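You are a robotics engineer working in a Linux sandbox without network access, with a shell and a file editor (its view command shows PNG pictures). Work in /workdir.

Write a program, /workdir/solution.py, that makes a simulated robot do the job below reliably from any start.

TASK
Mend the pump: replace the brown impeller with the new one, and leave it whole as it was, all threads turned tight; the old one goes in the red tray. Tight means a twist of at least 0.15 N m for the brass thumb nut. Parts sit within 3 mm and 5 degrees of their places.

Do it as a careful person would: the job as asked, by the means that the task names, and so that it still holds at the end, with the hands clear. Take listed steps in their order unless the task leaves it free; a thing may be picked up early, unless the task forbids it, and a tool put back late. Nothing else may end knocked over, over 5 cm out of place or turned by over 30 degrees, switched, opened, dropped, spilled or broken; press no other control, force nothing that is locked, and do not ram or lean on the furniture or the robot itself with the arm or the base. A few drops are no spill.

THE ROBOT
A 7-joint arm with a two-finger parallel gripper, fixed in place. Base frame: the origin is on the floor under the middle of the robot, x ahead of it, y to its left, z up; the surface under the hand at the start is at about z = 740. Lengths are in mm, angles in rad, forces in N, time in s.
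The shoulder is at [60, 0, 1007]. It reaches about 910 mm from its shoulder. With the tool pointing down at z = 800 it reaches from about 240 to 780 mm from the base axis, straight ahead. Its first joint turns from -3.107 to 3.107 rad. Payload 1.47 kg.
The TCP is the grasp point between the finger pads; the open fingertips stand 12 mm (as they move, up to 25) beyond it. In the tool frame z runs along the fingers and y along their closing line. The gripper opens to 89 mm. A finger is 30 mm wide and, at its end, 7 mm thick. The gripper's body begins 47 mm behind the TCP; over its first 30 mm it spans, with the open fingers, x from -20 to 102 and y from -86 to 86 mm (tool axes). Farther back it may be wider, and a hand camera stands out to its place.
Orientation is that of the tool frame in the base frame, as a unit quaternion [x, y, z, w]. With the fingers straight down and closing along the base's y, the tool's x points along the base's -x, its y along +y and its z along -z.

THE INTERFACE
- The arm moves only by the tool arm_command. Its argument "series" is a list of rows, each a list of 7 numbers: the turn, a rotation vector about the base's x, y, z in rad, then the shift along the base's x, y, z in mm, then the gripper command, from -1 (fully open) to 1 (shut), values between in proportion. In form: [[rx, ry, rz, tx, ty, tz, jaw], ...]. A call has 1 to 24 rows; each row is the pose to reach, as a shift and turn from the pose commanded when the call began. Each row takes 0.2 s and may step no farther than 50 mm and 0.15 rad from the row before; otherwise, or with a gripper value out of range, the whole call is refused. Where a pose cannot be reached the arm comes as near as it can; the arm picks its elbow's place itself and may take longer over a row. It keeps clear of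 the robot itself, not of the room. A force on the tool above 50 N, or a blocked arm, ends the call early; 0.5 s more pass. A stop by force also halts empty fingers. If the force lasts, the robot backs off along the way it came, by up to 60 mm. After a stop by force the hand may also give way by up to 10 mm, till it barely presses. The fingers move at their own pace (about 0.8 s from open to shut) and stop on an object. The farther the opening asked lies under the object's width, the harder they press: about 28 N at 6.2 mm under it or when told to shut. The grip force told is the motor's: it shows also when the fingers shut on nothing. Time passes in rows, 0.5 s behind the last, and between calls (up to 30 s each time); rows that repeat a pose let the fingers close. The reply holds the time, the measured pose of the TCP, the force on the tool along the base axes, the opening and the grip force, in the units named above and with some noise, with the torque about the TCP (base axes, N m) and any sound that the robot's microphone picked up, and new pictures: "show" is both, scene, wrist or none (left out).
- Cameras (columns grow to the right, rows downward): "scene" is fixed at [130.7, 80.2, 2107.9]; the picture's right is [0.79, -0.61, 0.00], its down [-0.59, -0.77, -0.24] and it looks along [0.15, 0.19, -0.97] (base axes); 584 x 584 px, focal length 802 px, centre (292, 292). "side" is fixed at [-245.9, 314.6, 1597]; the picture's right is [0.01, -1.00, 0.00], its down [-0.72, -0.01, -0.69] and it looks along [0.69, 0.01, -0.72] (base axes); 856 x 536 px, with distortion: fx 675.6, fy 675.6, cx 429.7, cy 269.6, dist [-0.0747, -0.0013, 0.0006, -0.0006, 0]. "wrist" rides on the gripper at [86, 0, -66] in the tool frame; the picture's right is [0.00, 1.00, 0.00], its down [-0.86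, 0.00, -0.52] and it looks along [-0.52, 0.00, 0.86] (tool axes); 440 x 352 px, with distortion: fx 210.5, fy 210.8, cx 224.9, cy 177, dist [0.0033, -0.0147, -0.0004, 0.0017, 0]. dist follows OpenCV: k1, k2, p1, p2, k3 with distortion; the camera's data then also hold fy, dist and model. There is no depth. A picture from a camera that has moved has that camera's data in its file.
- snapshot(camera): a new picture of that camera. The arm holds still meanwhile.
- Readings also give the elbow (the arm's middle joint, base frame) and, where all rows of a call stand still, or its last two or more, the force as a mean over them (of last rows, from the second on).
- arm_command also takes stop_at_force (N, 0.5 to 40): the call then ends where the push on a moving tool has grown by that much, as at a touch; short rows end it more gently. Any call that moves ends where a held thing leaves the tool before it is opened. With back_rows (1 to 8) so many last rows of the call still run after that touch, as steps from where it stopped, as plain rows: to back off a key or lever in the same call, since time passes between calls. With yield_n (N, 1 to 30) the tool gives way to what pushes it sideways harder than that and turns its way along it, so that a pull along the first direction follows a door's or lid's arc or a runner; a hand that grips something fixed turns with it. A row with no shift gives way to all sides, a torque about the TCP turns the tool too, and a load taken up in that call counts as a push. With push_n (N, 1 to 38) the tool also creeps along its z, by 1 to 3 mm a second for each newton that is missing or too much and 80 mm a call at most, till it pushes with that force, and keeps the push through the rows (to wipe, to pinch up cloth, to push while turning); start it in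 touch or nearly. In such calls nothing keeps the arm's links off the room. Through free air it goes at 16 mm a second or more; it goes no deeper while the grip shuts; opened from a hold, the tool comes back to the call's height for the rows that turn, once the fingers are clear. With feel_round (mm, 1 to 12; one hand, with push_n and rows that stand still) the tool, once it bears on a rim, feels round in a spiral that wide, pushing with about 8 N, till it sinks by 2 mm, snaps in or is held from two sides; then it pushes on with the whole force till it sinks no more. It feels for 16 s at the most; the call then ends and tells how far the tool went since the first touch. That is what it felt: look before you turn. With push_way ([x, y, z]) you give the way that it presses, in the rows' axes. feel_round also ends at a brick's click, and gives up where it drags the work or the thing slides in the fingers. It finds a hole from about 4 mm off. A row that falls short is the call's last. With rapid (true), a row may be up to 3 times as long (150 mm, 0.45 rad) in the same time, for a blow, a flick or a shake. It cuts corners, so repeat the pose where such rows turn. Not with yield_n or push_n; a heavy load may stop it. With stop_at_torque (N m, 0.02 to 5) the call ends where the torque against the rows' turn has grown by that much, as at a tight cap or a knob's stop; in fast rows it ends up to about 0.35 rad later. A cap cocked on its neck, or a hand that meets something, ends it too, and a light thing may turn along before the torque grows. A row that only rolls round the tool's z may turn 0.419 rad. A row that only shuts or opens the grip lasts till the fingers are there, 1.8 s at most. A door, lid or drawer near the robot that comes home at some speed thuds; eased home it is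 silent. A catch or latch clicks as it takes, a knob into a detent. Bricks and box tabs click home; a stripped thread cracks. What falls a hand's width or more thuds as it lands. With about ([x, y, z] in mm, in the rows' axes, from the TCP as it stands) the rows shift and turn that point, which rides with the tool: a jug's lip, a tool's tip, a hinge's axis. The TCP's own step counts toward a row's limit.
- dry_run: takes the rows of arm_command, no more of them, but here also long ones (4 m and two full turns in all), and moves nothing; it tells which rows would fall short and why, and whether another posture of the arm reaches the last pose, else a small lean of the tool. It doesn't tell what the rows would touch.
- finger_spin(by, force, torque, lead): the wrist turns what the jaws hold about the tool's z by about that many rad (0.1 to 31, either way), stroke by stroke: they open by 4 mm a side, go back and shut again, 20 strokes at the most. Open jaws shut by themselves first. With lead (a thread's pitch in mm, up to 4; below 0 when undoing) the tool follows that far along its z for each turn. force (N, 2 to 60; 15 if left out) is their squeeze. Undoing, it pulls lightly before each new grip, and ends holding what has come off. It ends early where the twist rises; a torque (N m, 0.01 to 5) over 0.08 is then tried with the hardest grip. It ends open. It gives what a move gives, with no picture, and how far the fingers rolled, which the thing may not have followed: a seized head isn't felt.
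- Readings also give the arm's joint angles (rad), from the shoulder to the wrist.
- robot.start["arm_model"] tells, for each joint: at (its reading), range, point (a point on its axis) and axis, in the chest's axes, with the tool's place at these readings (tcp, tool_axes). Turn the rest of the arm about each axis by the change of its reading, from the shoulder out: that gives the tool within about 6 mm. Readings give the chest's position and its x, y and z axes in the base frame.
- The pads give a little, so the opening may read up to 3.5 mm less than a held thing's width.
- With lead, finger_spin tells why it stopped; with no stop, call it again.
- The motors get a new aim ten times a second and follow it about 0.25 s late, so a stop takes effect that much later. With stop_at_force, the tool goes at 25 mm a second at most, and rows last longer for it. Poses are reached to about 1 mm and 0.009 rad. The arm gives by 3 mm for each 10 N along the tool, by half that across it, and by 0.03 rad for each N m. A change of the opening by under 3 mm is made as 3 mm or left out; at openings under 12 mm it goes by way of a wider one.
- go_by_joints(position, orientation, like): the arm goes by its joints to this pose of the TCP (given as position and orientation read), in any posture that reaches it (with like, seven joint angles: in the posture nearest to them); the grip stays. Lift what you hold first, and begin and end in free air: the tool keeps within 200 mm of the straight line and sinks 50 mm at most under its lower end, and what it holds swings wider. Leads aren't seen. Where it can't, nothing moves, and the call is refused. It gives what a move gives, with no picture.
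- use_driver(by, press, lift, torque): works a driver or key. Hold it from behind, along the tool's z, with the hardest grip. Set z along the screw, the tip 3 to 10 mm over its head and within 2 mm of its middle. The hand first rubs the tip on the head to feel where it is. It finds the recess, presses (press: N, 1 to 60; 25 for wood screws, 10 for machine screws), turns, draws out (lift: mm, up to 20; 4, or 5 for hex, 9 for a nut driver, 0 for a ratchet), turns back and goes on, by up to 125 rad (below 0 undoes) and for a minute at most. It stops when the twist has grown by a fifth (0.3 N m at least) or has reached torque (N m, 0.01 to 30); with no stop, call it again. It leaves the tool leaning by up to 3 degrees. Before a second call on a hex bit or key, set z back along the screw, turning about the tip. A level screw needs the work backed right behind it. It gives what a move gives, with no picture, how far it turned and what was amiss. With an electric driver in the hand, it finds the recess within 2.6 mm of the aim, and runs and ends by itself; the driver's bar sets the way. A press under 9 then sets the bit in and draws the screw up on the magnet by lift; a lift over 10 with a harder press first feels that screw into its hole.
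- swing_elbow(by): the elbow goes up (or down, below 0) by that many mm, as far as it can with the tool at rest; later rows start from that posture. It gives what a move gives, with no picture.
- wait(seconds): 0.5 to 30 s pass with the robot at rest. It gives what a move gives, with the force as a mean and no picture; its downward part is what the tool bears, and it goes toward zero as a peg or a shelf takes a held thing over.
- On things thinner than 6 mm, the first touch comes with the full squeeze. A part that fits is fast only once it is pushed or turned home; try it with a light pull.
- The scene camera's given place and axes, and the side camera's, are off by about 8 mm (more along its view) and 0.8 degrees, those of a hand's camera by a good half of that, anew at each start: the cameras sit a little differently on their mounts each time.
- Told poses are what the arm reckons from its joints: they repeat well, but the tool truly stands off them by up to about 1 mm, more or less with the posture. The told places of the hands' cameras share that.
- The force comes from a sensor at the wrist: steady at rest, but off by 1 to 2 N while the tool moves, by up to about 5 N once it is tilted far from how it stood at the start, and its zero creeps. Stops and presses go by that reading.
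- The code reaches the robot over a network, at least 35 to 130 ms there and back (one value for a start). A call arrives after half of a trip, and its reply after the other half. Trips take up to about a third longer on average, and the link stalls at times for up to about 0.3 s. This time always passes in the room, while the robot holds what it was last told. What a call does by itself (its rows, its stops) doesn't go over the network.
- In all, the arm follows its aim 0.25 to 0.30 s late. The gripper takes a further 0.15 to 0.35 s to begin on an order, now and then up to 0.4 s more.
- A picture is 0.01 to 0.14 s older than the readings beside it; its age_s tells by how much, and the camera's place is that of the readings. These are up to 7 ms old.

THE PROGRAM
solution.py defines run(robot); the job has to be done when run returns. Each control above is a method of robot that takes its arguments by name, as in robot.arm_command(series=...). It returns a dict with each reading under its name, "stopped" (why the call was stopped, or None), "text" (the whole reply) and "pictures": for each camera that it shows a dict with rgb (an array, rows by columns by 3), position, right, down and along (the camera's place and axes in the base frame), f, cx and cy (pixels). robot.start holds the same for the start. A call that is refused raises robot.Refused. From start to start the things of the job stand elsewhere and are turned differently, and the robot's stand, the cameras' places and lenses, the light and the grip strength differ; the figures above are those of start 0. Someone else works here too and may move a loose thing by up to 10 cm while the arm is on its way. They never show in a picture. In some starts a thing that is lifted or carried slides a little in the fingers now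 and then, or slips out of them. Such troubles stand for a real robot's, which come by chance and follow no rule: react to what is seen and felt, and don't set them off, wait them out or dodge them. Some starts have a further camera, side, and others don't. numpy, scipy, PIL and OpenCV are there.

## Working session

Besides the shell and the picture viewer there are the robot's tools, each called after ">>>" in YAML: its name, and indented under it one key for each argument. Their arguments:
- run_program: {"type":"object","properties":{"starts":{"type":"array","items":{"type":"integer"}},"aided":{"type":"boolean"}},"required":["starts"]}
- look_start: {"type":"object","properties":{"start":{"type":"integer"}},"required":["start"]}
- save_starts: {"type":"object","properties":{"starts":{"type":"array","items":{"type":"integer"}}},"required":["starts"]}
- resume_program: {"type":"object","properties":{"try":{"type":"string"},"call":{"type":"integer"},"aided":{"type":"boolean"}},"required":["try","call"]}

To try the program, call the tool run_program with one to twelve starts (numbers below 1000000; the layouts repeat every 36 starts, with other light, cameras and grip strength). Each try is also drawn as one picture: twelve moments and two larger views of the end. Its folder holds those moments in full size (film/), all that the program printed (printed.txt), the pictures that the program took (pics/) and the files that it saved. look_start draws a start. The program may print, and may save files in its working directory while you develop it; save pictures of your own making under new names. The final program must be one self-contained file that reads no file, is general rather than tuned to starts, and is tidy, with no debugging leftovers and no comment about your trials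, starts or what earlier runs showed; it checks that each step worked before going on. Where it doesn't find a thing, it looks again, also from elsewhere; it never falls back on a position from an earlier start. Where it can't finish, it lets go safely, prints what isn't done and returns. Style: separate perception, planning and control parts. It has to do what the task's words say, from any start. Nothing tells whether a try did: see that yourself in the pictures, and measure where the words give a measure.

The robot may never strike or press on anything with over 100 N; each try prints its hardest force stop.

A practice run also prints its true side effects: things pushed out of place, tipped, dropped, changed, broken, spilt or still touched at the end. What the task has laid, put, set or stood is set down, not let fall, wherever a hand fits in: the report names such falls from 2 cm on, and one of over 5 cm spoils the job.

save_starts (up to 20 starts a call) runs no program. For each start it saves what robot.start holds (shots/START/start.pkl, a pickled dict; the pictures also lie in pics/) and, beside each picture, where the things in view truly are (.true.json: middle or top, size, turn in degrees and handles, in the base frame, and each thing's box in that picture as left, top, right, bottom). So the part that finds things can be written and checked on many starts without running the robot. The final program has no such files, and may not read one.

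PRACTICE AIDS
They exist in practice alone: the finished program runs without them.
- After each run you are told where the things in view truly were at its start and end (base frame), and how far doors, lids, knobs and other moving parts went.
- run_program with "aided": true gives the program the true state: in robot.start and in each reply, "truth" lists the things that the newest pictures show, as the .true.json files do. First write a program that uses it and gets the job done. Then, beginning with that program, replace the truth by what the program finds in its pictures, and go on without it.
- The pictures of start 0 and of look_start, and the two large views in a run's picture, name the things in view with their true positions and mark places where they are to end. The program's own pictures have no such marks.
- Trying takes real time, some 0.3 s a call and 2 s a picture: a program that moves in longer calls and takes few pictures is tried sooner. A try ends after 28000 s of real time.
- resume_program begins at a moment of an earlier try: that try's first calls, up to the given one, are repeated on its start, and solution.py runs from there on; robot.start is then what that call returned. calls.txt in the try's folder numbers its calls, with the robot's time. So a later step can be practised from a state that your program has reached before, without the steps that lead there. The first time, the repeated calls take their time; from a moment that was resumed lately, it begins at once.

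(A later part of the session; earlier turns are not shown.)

```bash
cd /workdir && sed -n 1,420p src/c_control.py
```

```text
# ======================================================================================
# Control: the arm
# ======================================================================================

class Mishap(Exception):
    """A step did not go as planned; it may be tried again."""


class Arm:
    """Moves the tool. `aim` is the commanded pose and `tool` the measured one."""

    def __init__(self, robot):
        self.robot = robot
        self.load = None
        self._read(robot.start)
        self.aim, self.opening = self.tool, self.gap

    def _read(self, reply):
        self.tool = pose(*reply["position"])
        self.tool[:3, :3] = Rotation.from_quat(reply["orientation"]).as_matrix()
        self.gap, self.joints = reply["finger_gap"], reply["joint angles"]
        self.force, self.torque = np.array(reply["ft_force"]), np.array(reply["wrist_torque"])
        self.stopped, self.text = reply["stopped"], reply["text"]
        mean = re.search(r"mean force: \[(.*?)\]", self.text)
        if mean:
            self.force = np.array([float(value) for value in mean.group(1).split(",")])

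    def _send(self, rows, end, **options):
        """Runs rows of (turn, shift, opening) that end at the pose `end`."""
        series = [[*map(float, turn), *map(float, shift), float(np.clip(1 - opening / 44.5, -1, 1))]
                  for turn, shift, opening in rows]
        self._read(self.robot.arm_command(series=series, **options))
        self.opening = rows[-1][2]
        gives = self.stopped or "push_n" in options or "yield_n" in options
        self.aim = self.tool if gives else end
        if self.load is not None and self.gap < self.load - 4:
            self.load = None
            raise Mishap("the part slipped out of the fingers")

    def follow(self, path, **options):
        """Goes through the poses, one a row. Tells whether it got to the end."""
        for k in range(0, len(path), 20):
            rows = [(Rotation.from_matrix(frame[:3, :3] @ self.aim[:3, :3].T).as_rotvec(),
                     frame[:3, 3] - self.aim[:3, 3], self.opening) for frame in path[k:k + 20]]
            self._send(rows, path[k:k + 20][-1], **options)
            if self.stopped:
                return False
        return True

    def move(self, target, step=30.0, over=None):
        """Goes to a pose through free air: straight, or by way of the height `over`."""
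        path = glide(self.aim, target, step) if over is None else route(self.aim, target, over, step)
        if not self.follow(path):
            raise Mishap(f"the arm was stopped: {self.stopped}")
        if self._miss(target) > 2:
            self.aim = self.tool
            if not self.follow(glide(self.aim, target, step)) or self._miss(target) > 4:
                raise Mishap("the arm fell short of a pose")

    def _miss(self, target):
        turn = Rotation.from_matrix(target[:3, :3] @ self.tool[:3, :3].T).magnitude()
        return max(np.linalg.norm(target[:3, 3] - self.tool[:3, 3]), 70 * turn)

    def trim(self, target, tolerance=0.4):
        """Corrects what is left between the measured pose and one that was moved to."""
        for _ in range(3):
            if self._miss(target) < tolerance:
                break
            self.follow(glide(self.aim, target @ np.linalg.inv(self.tool) @ self.aim, 10))

    def rise(self, height, step=10.0, **options):
        """Goes straight up, or down if negative. Tells whether it went all the way."""
        return self.follow(glide(self.aim, raised(self.aim, height), step), **options)

    def touch(self, depth, force=3.0, step=1.0):
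        """Creeps down by at most `depth`. Tells whether it met something."""
        return not self.rise(-depth, step, stop_at_force=force)

    def rest(self, rows=3, **options):
        self._send([(np.zeros(3), np.zeros(3), self.opening)] * rows, self.aim, **options)

    def spin(self, angle, step=0.4, lead=0.0, **options):
        """Rolls about the upright, anticlockwise from above, rising by `lead` a turn."""
        count = int(np.ceil(abs(angle) / step))
        for rows in np.array_split(np.arange(count), np.ceil(count / 24)):
            angles = np.arange(1, len(rows) + 1) * angle / count
            rises, axis = lead * angles / (2 * np.pi), -self.aim[:3, 2]
            end = raised(self.aim @ pose(yaw=-angles[-1]), rises[-1])
            self._send([(a * axis, (0, 0, z), self.opening) for a, z in zip(angles, rises)],
                       end, **options)
            if self.stopped:
                return False
        return True

    def open(self, gap):
        self.load = None
        if abs(gap - self.opening) > 1:
            self._send([(np.zeros(3), np.zeros(3), gap)], self.aim)

    def grip(self, width):
        self.open(width - 7)
        if not -3.5 < self.gap - width < 1.5:
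            raise Mishap(f"the fingers closed to {self.gap:.1f} mm, not on the part")
        self.load = width

    def straighten(self, target):
        """Goes to a pose by the joints, with the elbow upright."""
        turn = bearing(target)
        self._read(self.robot.go_by_joints(
            position=[float(v) for v in target[:3, 3]],
            orientation=[float(v) for v in Rotation.from_matrix(target[:3, :3]).as_quat()],
            like=[float(v) for v in (turn, 0.2, 0, 1.7, 0, 1.2, -twist(target))]))
        self.aim = target

    def picture(self, camera):
        return self.robot.snapshot(camera=camera)["pictures"][camera]


# ======================================================================================
# Control: what is where
# ======================================================================================

SURE, SEEN = 0.6, 0.42


class Thing:
    """Something on the worktop. `frame` is its pose, None until it is found."""

    def __init__(self, name, shape):
        self.name, self.shape, self.frame = name, shape, None
        self.state = "loose"
        self.radius = np.linalg.norm(shape.edges[:, :2], axis=1).max()


class Part(Thing):
    """A part of the pump: "fitted" at its `seat`, "held" in the hand or "loose".

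    It is gripped across `width`, with the TCP `grip_height` above its foot. On its way
    onto the pump it can first touch `entry` above its seat.
    """

    def __init__(self, name, shape, seat, width, open_gap, grip_height, entry, state="fitted"):
        super().__init__(name, shape)
        self.seat, self.width, self.open_gap = np.array(seat, float), width, open_gap
        self.grip_height, self.entry, self.state = grip_height, entry, state
        self.in_hand = None


class Bench:
    """Keeps track of the things with the hand camera."""

    def __init__(self, arm):
        self.arm, self.mount, self.ground = arm, pose(), None
        top = RIM_Z + COVER_THICK
        self.pump, self.tray = Thing("pump", PUMP), Thing("red tray", RED_TRAY)
        self.strainer = Part("strainer", STRAINER, (0, 0, top), 52, 70, 31, 19)
        self.nuts = [Part("thumb nut", NUT, (x, 0, top), 23, 35, 28, STUD_TOP - top)
                     for x in (STUD_X, -STUD_X)]
        self.cover = Part("cover", COVER, (0, 0, RIM_Z), 34, 50, 33, STUD_TOP - RIM_Z)
        self.old = Part("brown impeller", OLD_IMPELLER, (0, 0, 104.5), 16, 30, 39.5, 19)
        self.new = Part("new impeller", NEW_IMPELLER, (0, 0, 104.5), 16, 30, 39.5, 19, "loose")
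        self.parts = [self.strainer, *self.nuts, self.cover, self.old, self.new]

    def shape_of(self, thing):
        shape = thing.shape
        for part in self.parts if thing is self.pump else ():
            if part.state == "fitted":
                shape = shape.carrying(part.shape, part.seat)
        return shape

    def seat_of(self, part):
        return self.pump.frame @ pose(*part.seat)

    def standing(self):
        return [thing for thing in (self.pump, self.tray, *self.parts)
                if thing.state == "loose" and thing.frame is not None]

    def held(self):
        return next((part for part in self.parts if part.state == "held"), None)

    def others(self, thing=None):
        """The solids of all things but this one, the held part included."""
        solids = [(other.frame, self.shape_of(other).solids)
                  for other in self.standing() if other is not thing]
        part = self.held()
        if part not in (None, thing):
            solids.append((self.arm.tool @ part.in_hand, part.shape.solids))
        return solids

    def obstacles(self, thing=None):
        return np.vstack([outline(other.frame, self.shape_of(other).solids)
                          for other in self.standing() if other is not thing])

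    def travel_height(self):
        part = self.held()
        hang = 25 if part is None else part.in_hand[2, 3]
        return self.pump.frame[2, 3] + self.shape_of(self.pump).height + hang + 22

    def travel(self, target):
        self.arm.move(target, 30 if self.held() else 45, self.travel_height())

    def look(self):
        return View(self.arm.picture("wrist"), self.mount, self.arm.tool, self.arm.gap)

    def spot(self, thing, view, radius=140.0, around=None):
        """The best sighting of a thing in one view, near its last place or another."""
        shape, others, found = self.shape_of(thing), self.others(thing), []
        rise = 0 if thing is self.pump else 4
        if thing.frame is not None:
            found = [fit([view], shape, thing.frame, sliding(shape), others)]
        if not found or found[0].score < SURE:
            found += search(view, shape, thing.frame if around is None else around,
                            radius, others, rise)
        twins = [other.frame for other in self.standing()
                 if other is not thing and other.shape is thing.shape]
        found = [s for s in found if s.score > SEEN and all(apart(s.frame, t) > 15 for t in twins)]
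        return max(found, key=lambda sighting: sighting.score, default=None)

    def refresh(self, view, skip=None):
        """Follows the things that ought to show in this view and have been moved."""
        for thing in self.standing():
            shown = judge([view], self.shape_of(thing), thing.frame, self.others(thing)).shown
            if thing is not skip and shown > 0.35:
                seen = self.spot(thing, view)
                if seen and seen.score > SURE and apart(seen.frame, thing.frame) > 3:
                    thing.frame = seen.frame

    def survey(self, wanted):
        """Looks over the whole worktop for these things and for bare ground."""
        level = pose(*self.pump.frame[:2, 3], self.pump.frame[2, 3] - 3)
        views, best = [], {}
        for tool in survey_poses(level, self.travel_height() + 60):
            self.travel(tool)
            views.append(self.look())
            for thing in wanted:
                seen = self.spot(thing, views[-1], 520, level)
                if seen and seen.score > best.get(thing, 0):
                    best[thing], thing.frame = seen.score, seen.frame
        self.ground = bare_ground(views, level, self.others())
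        for thing in wanted:
            if thing not in best:
                raise Mishap(f"the {thing.name} is not to be seen")

    def overhead(self, frame, roll, back=80.0):
        """Looks at a pose from the travel height, with the camera nearly straight above it."""
        tool = tool_pose((*frame[:2, 3], self.travel_height()), roll) @ pose(x=-back)
        self.travel(drawn_in(tool, 12))
        return self.look()

    def sight(self, thing, roll):
        """Finds a thing anew from above. Returns the view that shows it."""
        for attempt in range(4):
            if attempt == 2 or thing.frame is None:
                self.survey([thing])
            view = self.overhead(thing.frame, roll + 0.7 * (attempt % 2), 60)
            self.refresh(view, thing)
            seen = self.spot(thing, view)
            if seen:
                moved, thing.frame = apart(seen.frame, thing.frame), seen.frame
                if moved < 30:
                    return view
        raise Mishap(f"the {thing.name} is not to be seen")

    def measure_pump(self):
        """Fits the pump closely from where the hand is. Returns the view."""
        view = self.look()
        shape = self.shape_of(self.pump)
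        seen = fit([view], shape, self.pump.frame, sliding(shape, rise=0.3), self.others(self.pump))
        if seen.score < SEEN or apart(seen.frame, self.pump.frame) > 8:
            raise Mishap("the pump is not where it was")
        seen.frame[2, 3] = self.pump.frame[2, 3]
        self.pump.frame = seen.frame
        return view

    def measure_held(self, part, view):
        """Fits how the part sits in the fingers."""
        play = (1.0, 0.5, 0.3, 0, 0, 0.03 if part.shape.period else 0)
        seen = fit([view], part.shape, self.arm.tool @ part.in_hand, play, (), (3, 2, 1.5),
                   self.arm.tool @ pose(z=15))
        part.in_hand = np.linalg.inv(self.arm.tool) @ seen.frame

    def find_pump(self):
        """Finds the pump roughly: in the fixed cameras, else by sweeping the hand camera."""
        arm, shape = self.arm, self.shape_of(self.pump)
        pictures = [p for name, p in arm.robot.start["pictures"].items() if name != "wrist"]
        scene = View(arm.robot.start["pictures"]["scene"]).camera
        middle = pose(*(scene[:3, 3] + scene[:3, 2] * (WORKTOP - scene[2, 3]) / scene[2, 2]))
        views = [View(picture) for picture in pictures]
        for tool in [None] + survey_poses(middle, WORKTOP + 330):
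            if tool is not None:
                arm.straighten(tool)
                views = [self.look(), View(arm.picture("scene"))]
            for view in views:
                found = search(view, shape, middle, 600, rise=15)
                if found and found[0].score > SEEN:
                    frame = found[0].frame
                    self.pump.frame = pose(*frame[:2, 3], WORKTOP, yaw_of(frame))
                    return
        raise Mishap("the pump is not to be seen")

    def calibrate(self):
        """Measures the pump and the hand camera's mount from several sides and by a touch."""
        arm, pump, shape = self.arm, self.pump, self.shape_of(self.pump)
        ahead, views, frames = bearing(pump.frame), [], []
        arm.open(89)
        arm.straighten(drawn_in(tool_over(pump.frame, 290, ahead + 1.2) @ pose(x=-40), 20))
        for turn, back, height in ((1.2, 40, 270), (1.9, 0, 215), (0.7, 55, 210), (-0.6, 0, 230),
                                   (-1.9, 45, 215), (-1.0, 10, 205), (0, 20, 210)):
            self.travel(drawn_in(tool_over(pump.frame, height, ahead + turn) @ pose(x=-back), 12))
            view = View(arm.picture("wrist"), None, arm.tool, arm.gap)
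            found = search(view, shape, pump.frame, 30 if views else 160, rise=10, keep=3)
            if not found or found[0].score < SEEN:
                raise Mishap("the pump is not where it was")
            views.append(view)
            frames.append(found[0].frame)
            pump.frame = found[0].frame
        height = np.median([frame[2, 3] for frame in frames])
        pump.frame = calibrate(views, shape, frames, height)[1].frame
        arm.open(0)
        top = drawn_in(tool_over(pump.frame, shape.height + fingertip(0) + 16, ahead), 6)
        arm.move(top)
        if not arm.touch(32, 2.5, 1.5):
            raise Mishap("the top of the pump was not felt")
        height = arm.tool[2, 3] - fingertip(0) - shape.height
        arm.move(top)
        mount, seen = calibrate(views, shape, frames, height)
        if seen.edges < SURE:
            raise Mishap("the views of the pump disagree")
        self.mount, pump.frame = mount, seen.frame


# ======================================================================================
# Control: the job
# ======================================================================================

PITCH = 1.0
TIGHT = 0.25


class Repair:
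    """The steps of the job. Each one can be called again after a mishap."""

    def __init__(self, robot):
        self.arm = Arm(robot)
        self.bench = Bench(self.arm)
        self.dragged = np.zeros(3)

    def steps(self):
        bench = self.bench
        return [("find the pump", self.find_pump),
                ("find the new impeller and the red tray", bench.survey, [bench.new, bench.tray]),
                ("take off the strainer", self.take_off, bench.strainer),
                ("bring the pump into reach", self.draw_near),
                ("take off the first nut", self.take_off, bench.nuts[0]),
                ("take off the second nut", self.take_off, bench.nuts[1]),
                ("take off the cover", self.take_off, bench.cover),
                ("put the brown impeller in the red tray", self.scrap, bench.old),
                ("press on the new impeller", self.fit_impeller, bench.new),
                ("put on the cover", self.fit_cover, bench.cover),
                ("screw on the second nut", self.fit_nut, bench.nuts[1]),
                ("screw on the first nut", self.fit_nut, bench.nuts[0]),
                ("put the pump back in its place", self.push_back),
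                ("press on the strainer", self.fit_strainer, bench.strainer)]

    def find_pump(self):
        self.bench.find_pump()
        self.bench.calibrate()

    def square_roll(self):
        """The roll at which the fingers close along the pump's ears."""
        pump = self.bench.pump.frame
        return bearing(pump) + wrap(yaw_of(pump) + np.pi / 2 - bearing(pump), np.pi)

    # ---- Taking hold

    def grasp(self, part, frame, roll):
        """Comes down over a part whose pose is known and closes on it."""
        arm = self.arm
        target = tool_over(frame, part.grip_height, roll)
        arm.move(tool_over(frame, part.shape.height + fingertip(part.open_gap) + 4, roll))
        if arm.touch(arm.tool[2, 3] - target[2, 3], 5, 3):
            raise Mishap(f"the fingers met something on their way to the {part.name}")
        arm.trim(target)
        arm.grip(part.width)
        part.in_hand = np.linalg.inv(arm.tool) @ frame
        part.in_hand[1, 3] = 0

    def grasp_fitted(self, part):
        arm, bench = self.arm, self.bench
        arm.open(part.open_gap)
        bench.sight(bench.pump, self.square_roll())
        hover = part.shape.height + fingertip(part.open_gap) + 18
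        arm.move(drawn_in(tool_over(bench.seat_of(part), hover, self.square_roll())))
        bench.measure_pump()
        self.grasp(part, bench.seat_of(part), self.square_roll())

    def pick_up(self, part):
        """Finds a loose part, measures it from two places and lifts it."""
        arm, bench = self.arm, self.bench
        arm.open(part.open_gap)
        far = bench.sight(part, self.square_roll())
        rolls = rolls_near(self.square_roll())
        if part is bench.cover:
            rolls = sorted((yaw_of(part.frame) + turn for turn in (np.pi / 2, -np.pi / 2)),
                           key=lambda roll: abs(wrap(roll - self.square_roll())))
        roll = choose_roll(part.frame, part.grip_height, part.open_gap, bench.obstacles(part), rolls)
        bench.travel(tool_over(part.frame, part.shape.height + fingertip(part.open_gap) + 20, roll))
        views = [far, bench.look()]
        play, others = sliding(part.shape, rise=8), bench.others(part)
        seen = fit(views, part.shape, part.frame, play, others, (8, 5, 3, 2, 1.5))
        if judge(views[1:], part.shape, seen.frame, others).score < SEEN:
            raise Mishap(f"the {part.name} is not where it was")
        part.frame = seen.frame
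        self.grasp(part, part.frame, roll)
        part.state = "held"
        arm.rise(15, 5)

    # ---- Letting go
```

```bash
cd /workdir && sed -n 421,900p src/c_control.py
```

```text
    def set_down(self, part, tool):
        """Lowers the held part until it stands, near this pose of the tool, and lets go."""
        arm = self.arm
        self.bench.travel(raised(tool, 12))
        if not arm.touch(24, 2.5, 1.5):
            raise Mishap(f"nothing bears the {part.name} there")
        frame = arm.tool @ part.in_hand
        arm.open(part.open_gap)
        part.state, part.frame = "loose", pose(*frame[:3, 3], yaw_of(frame))
        arm.move(raised(tool, part.shape.height + 12), 10)

    def park(self, part):
        bench, roll, spot = self.bench, self.square_roll(), None
        for _ in range(4):
            point = choose_parking(bench.ground, part, roll, bench.pump.frame, bench.obstacles())
            if point is None:
                raise Mishap(f"there is no room to put the {part.name} down")
            if spot is not None and np.linalg.norm(point - spot) < 25:
                break
            spot = point
            bench.refresh(bench.overhead(pose(*spot), roll, 0))
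        self.set_down(part, tool_pose(point + (0, 0, part.in_hand[2, 3]), roll))

    def scrap(self, part):
        bench, tray = self.bench, self.bench.tray
        self.free(part)
        bench.sight(tray, self.square_roll())
        back = np.linalg.inv(tray.frame)
        shortfall = 25 - spare_reach(tool_over(tray.frame, 60, 0))
        toward = apply(back, SHOULDER)[:2]
        offset = np.clip(toward / np.linalg.norm(toward) * max(shortfall, 0), (-24, -10), (24, 10))
        spot, height = tray.frame @ pose(*offset, 4), part.in_hand[2, 3]
        roll = choose_roll(spot, height, part.open_gap, bench.obstacles(tray),
                           rolls_near(self.square_roll()))
        self.set_down(part, leaned(tool_over(spot, height, roll), 16))

    # ---- Taking apart

    def take_off(self, part):
        self.free(part)
        self.park(part)

    def free(self, part):
        """Gets a part into the hand, off the pump or from where it lies."""
        arm, bench = self.arm, self.bench
        if part.state == "loose":
            self.pick_up(part)
        if part.state == "fitted":
            if part in bench.nuts:
                self.unscrew(part)
            else:
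                self.grasp_fitted(part)
            part.state = "held"
            if not arm.rise(part.entry + 5, 1.5, stop_at_force=38):
                raise Mishap(f"the {part.name} does not come off")

    def unscrew(self, nut):
        arm = self.arm
        self.grasp_fitted(nut)
        for _ in range(14):
            arm.spin(ROLL_LIMIT - twist(arm.aim), lead=PITCH)
            arm.rest()
            slack, low = arm.force[2], arm.aim
            arm.follow([raised(low, 2)] * 3)
            if slack - arm.force[2] < 1.5:
                return
            arm.follow([low])
            arm.open(nut.open_gap)
            arm.spin(-ROLL_LIMIT - twist(arm.aim))
            arm.grip(nut.width)
        raise Mishap("a thumb nut does not come off")

    def drag(self, shift):
        """Slides the pump over the worktop by the spigot of its screwed-down cover."""
        arm, bench = self.arm, self.bench
        self.grasp_fitted(bench.cover)
        start = arm.tool[:3, 3]
        arm.follow(glide(arm.aim, pose(*shift) @ arm.aim, 1.5), stop_at_force=20)
        went = (arm.tool[:3, 3] - start) * (1, 1, 0)
        self.dragged, bench.pump.frame = self.dragged + went, pose(*went) @ bench.pump.frame
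        arm.open(bench.cover.open_gap)
        arm.rise(25)

    def draw_near(self):
        bench = self.bench
        tools = [tool_over(bench.seat_of(nut), nut.grip_height + 20, 0) for nut in bench.nuts]
        shift = max((drawn_in(tool, 18)[:3, 3] - tool[:3, 3] for tool in tools), key=np.linalg.norm)
        if np.linalg.norm(shift) > 5:
            self.drag(shift)

    def push_back(self):
        if np.linalg.norm(self.dragged) > 3:
            self.drag(-self.dragged)

    # ---- Putting together

    def insert(self, part, depth):
        """Brings a part over its seat and lets it down until it is `depth` past its entry."""
        arm, bench = self.arm, self.bench
        if part.state == "loose":
            self.pick_up(part)
        bench.sight(bench.pump, self.square_roll())
        arm.move(self.seating_pose(part, part.entry + 10))
        bench.measure_held(part, bench.measure_pump())
        target = self.seating_pose(part, part.entry + 2)
        arm.move(target)
        arm.trim(target)
        arm.touch(2 + depth + 1, 3)
        if self.above_seat(part) > part.entry - 2:
            arm.rest(5, push_n=8, feel_round=3)
        if self.above_seat(part) > part.entry - 2:
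            raise Mishap(f"the {part.name} did not find its way")

    def seating_pose(self, part, height):
        """The tool's pose that holds the part this high over its seat."""
        seat = raised(self.bench.seat_of(part), height)
        tool = tool_over(seat, 0, self.square_roll())
        if part is self.bench.cover:
            tool = pose(*seat[:3, 3], wrap(yaw_of(seat) - yaw_of(tool @ part.in_hand), np.pi)) \
                @ tool_pose((0, 0, 0), self.square_roll())
        return tool @ pose(*-part.in_hand[:3, 3])

    def above_seat(self, part):
        return (self.arm.tool @ part.in_hand)[2, 3] - self.bench.seat_of(part)[2, 3]

    def leave(self, part):
        self.arm.open(part.open_gap)
        part.state = "fitted"
        self.arm.move(self.seating_pose(part, part.shape.height + 12), 5)

    def press(self, part):
        arm = self.arm
        for force in (10, 20, 30, 38):
            arm.rest(12, push_n=force, yield_n=2)
            if self.above_seat(part) < 1 and "snap" in arm.text:
                break

    def fit_impeller(self, part):
        self.insert(part, 14)
        self.press(part)
        self.leave(part)

    def fit_strainer(self, part):
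        self.insert(part, 16)
        self.press(part)
        self.leave(part)

    def fit_cover(self, part):
        self.insert(part, part.entry)
        if self.above_seat(part) > 1:
            self.arm.rest(10, push_n=8, yield_n=2)
        self.leave(part)

    def fit_nut(self, nut):
        arm = self.arm
        self.insert(nut, 6)
        arm.spin(-ROLL_LIMIT - twist(arm.aim), 0.3, push_n=3)
        for _ in range(12):
            arm.open(nut.open_gap)
            arm.spin(ROLL_LIMIT - twist(arm.aim))
            arm.grip(nut.width)
            step = 0.3 if self.above_seat(nut) > 1.8 else 0.08
            if not arm.spin(-2 * ROLL_LIMIT, step, PITCH, stop_at_torque=0.08):
                break
        arm.rest()
        for _ in range(15):
            if abs(arm.torque[2]) > TIGHT:
                break
            arm.spin(-0.04)
            arm.rest()
        self.leave(nut)

    # ---- Mishaps

    def recover(self):
        """Makes the hand safe after a mishap, so that the step can begin anew."""
        arm, bench = self.arm, self.bench
        part = bench.held()
        if part is not None and arm.load is None:
            part.state, part.frame = "loose", None
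        if bench.held() is None:
            arm.open(max(arm.opening, arm.gap + 12) if arm.gap > 5 else arm.opening)
        arm.aim = arm.tool
        if bench.pump.frame is not None:
            arm.move(drawn_in(raised(arm.aim, max(0, bench.travel_height() - arm.aim[2, 3]))), 10)

    def attempt(self, name, step, *arguments):
        for _ in range(4):
            try:
                step(*arguments)
                return True
            except Mishap as mishap:
                print(f"While trying to {name}: {mishap}.")
                self.recover()
        return False

    def finish(self):
        bench = self.bench
        self.arm.open(89)
        bench.travel(drawn_in(tool_over(bench.pump.frame, 260, self.square_roll()) @ pose(x=-60)))


def run(robot):
    repair = Repair(robot)
    steps = repair.steps()
    for k, step in enumerate(steps):
        if not repair.attempt(*step):
            print("Not done:", "; ".join(name for name, *_ in steps[k:]))
            break
    repair.finish()
```

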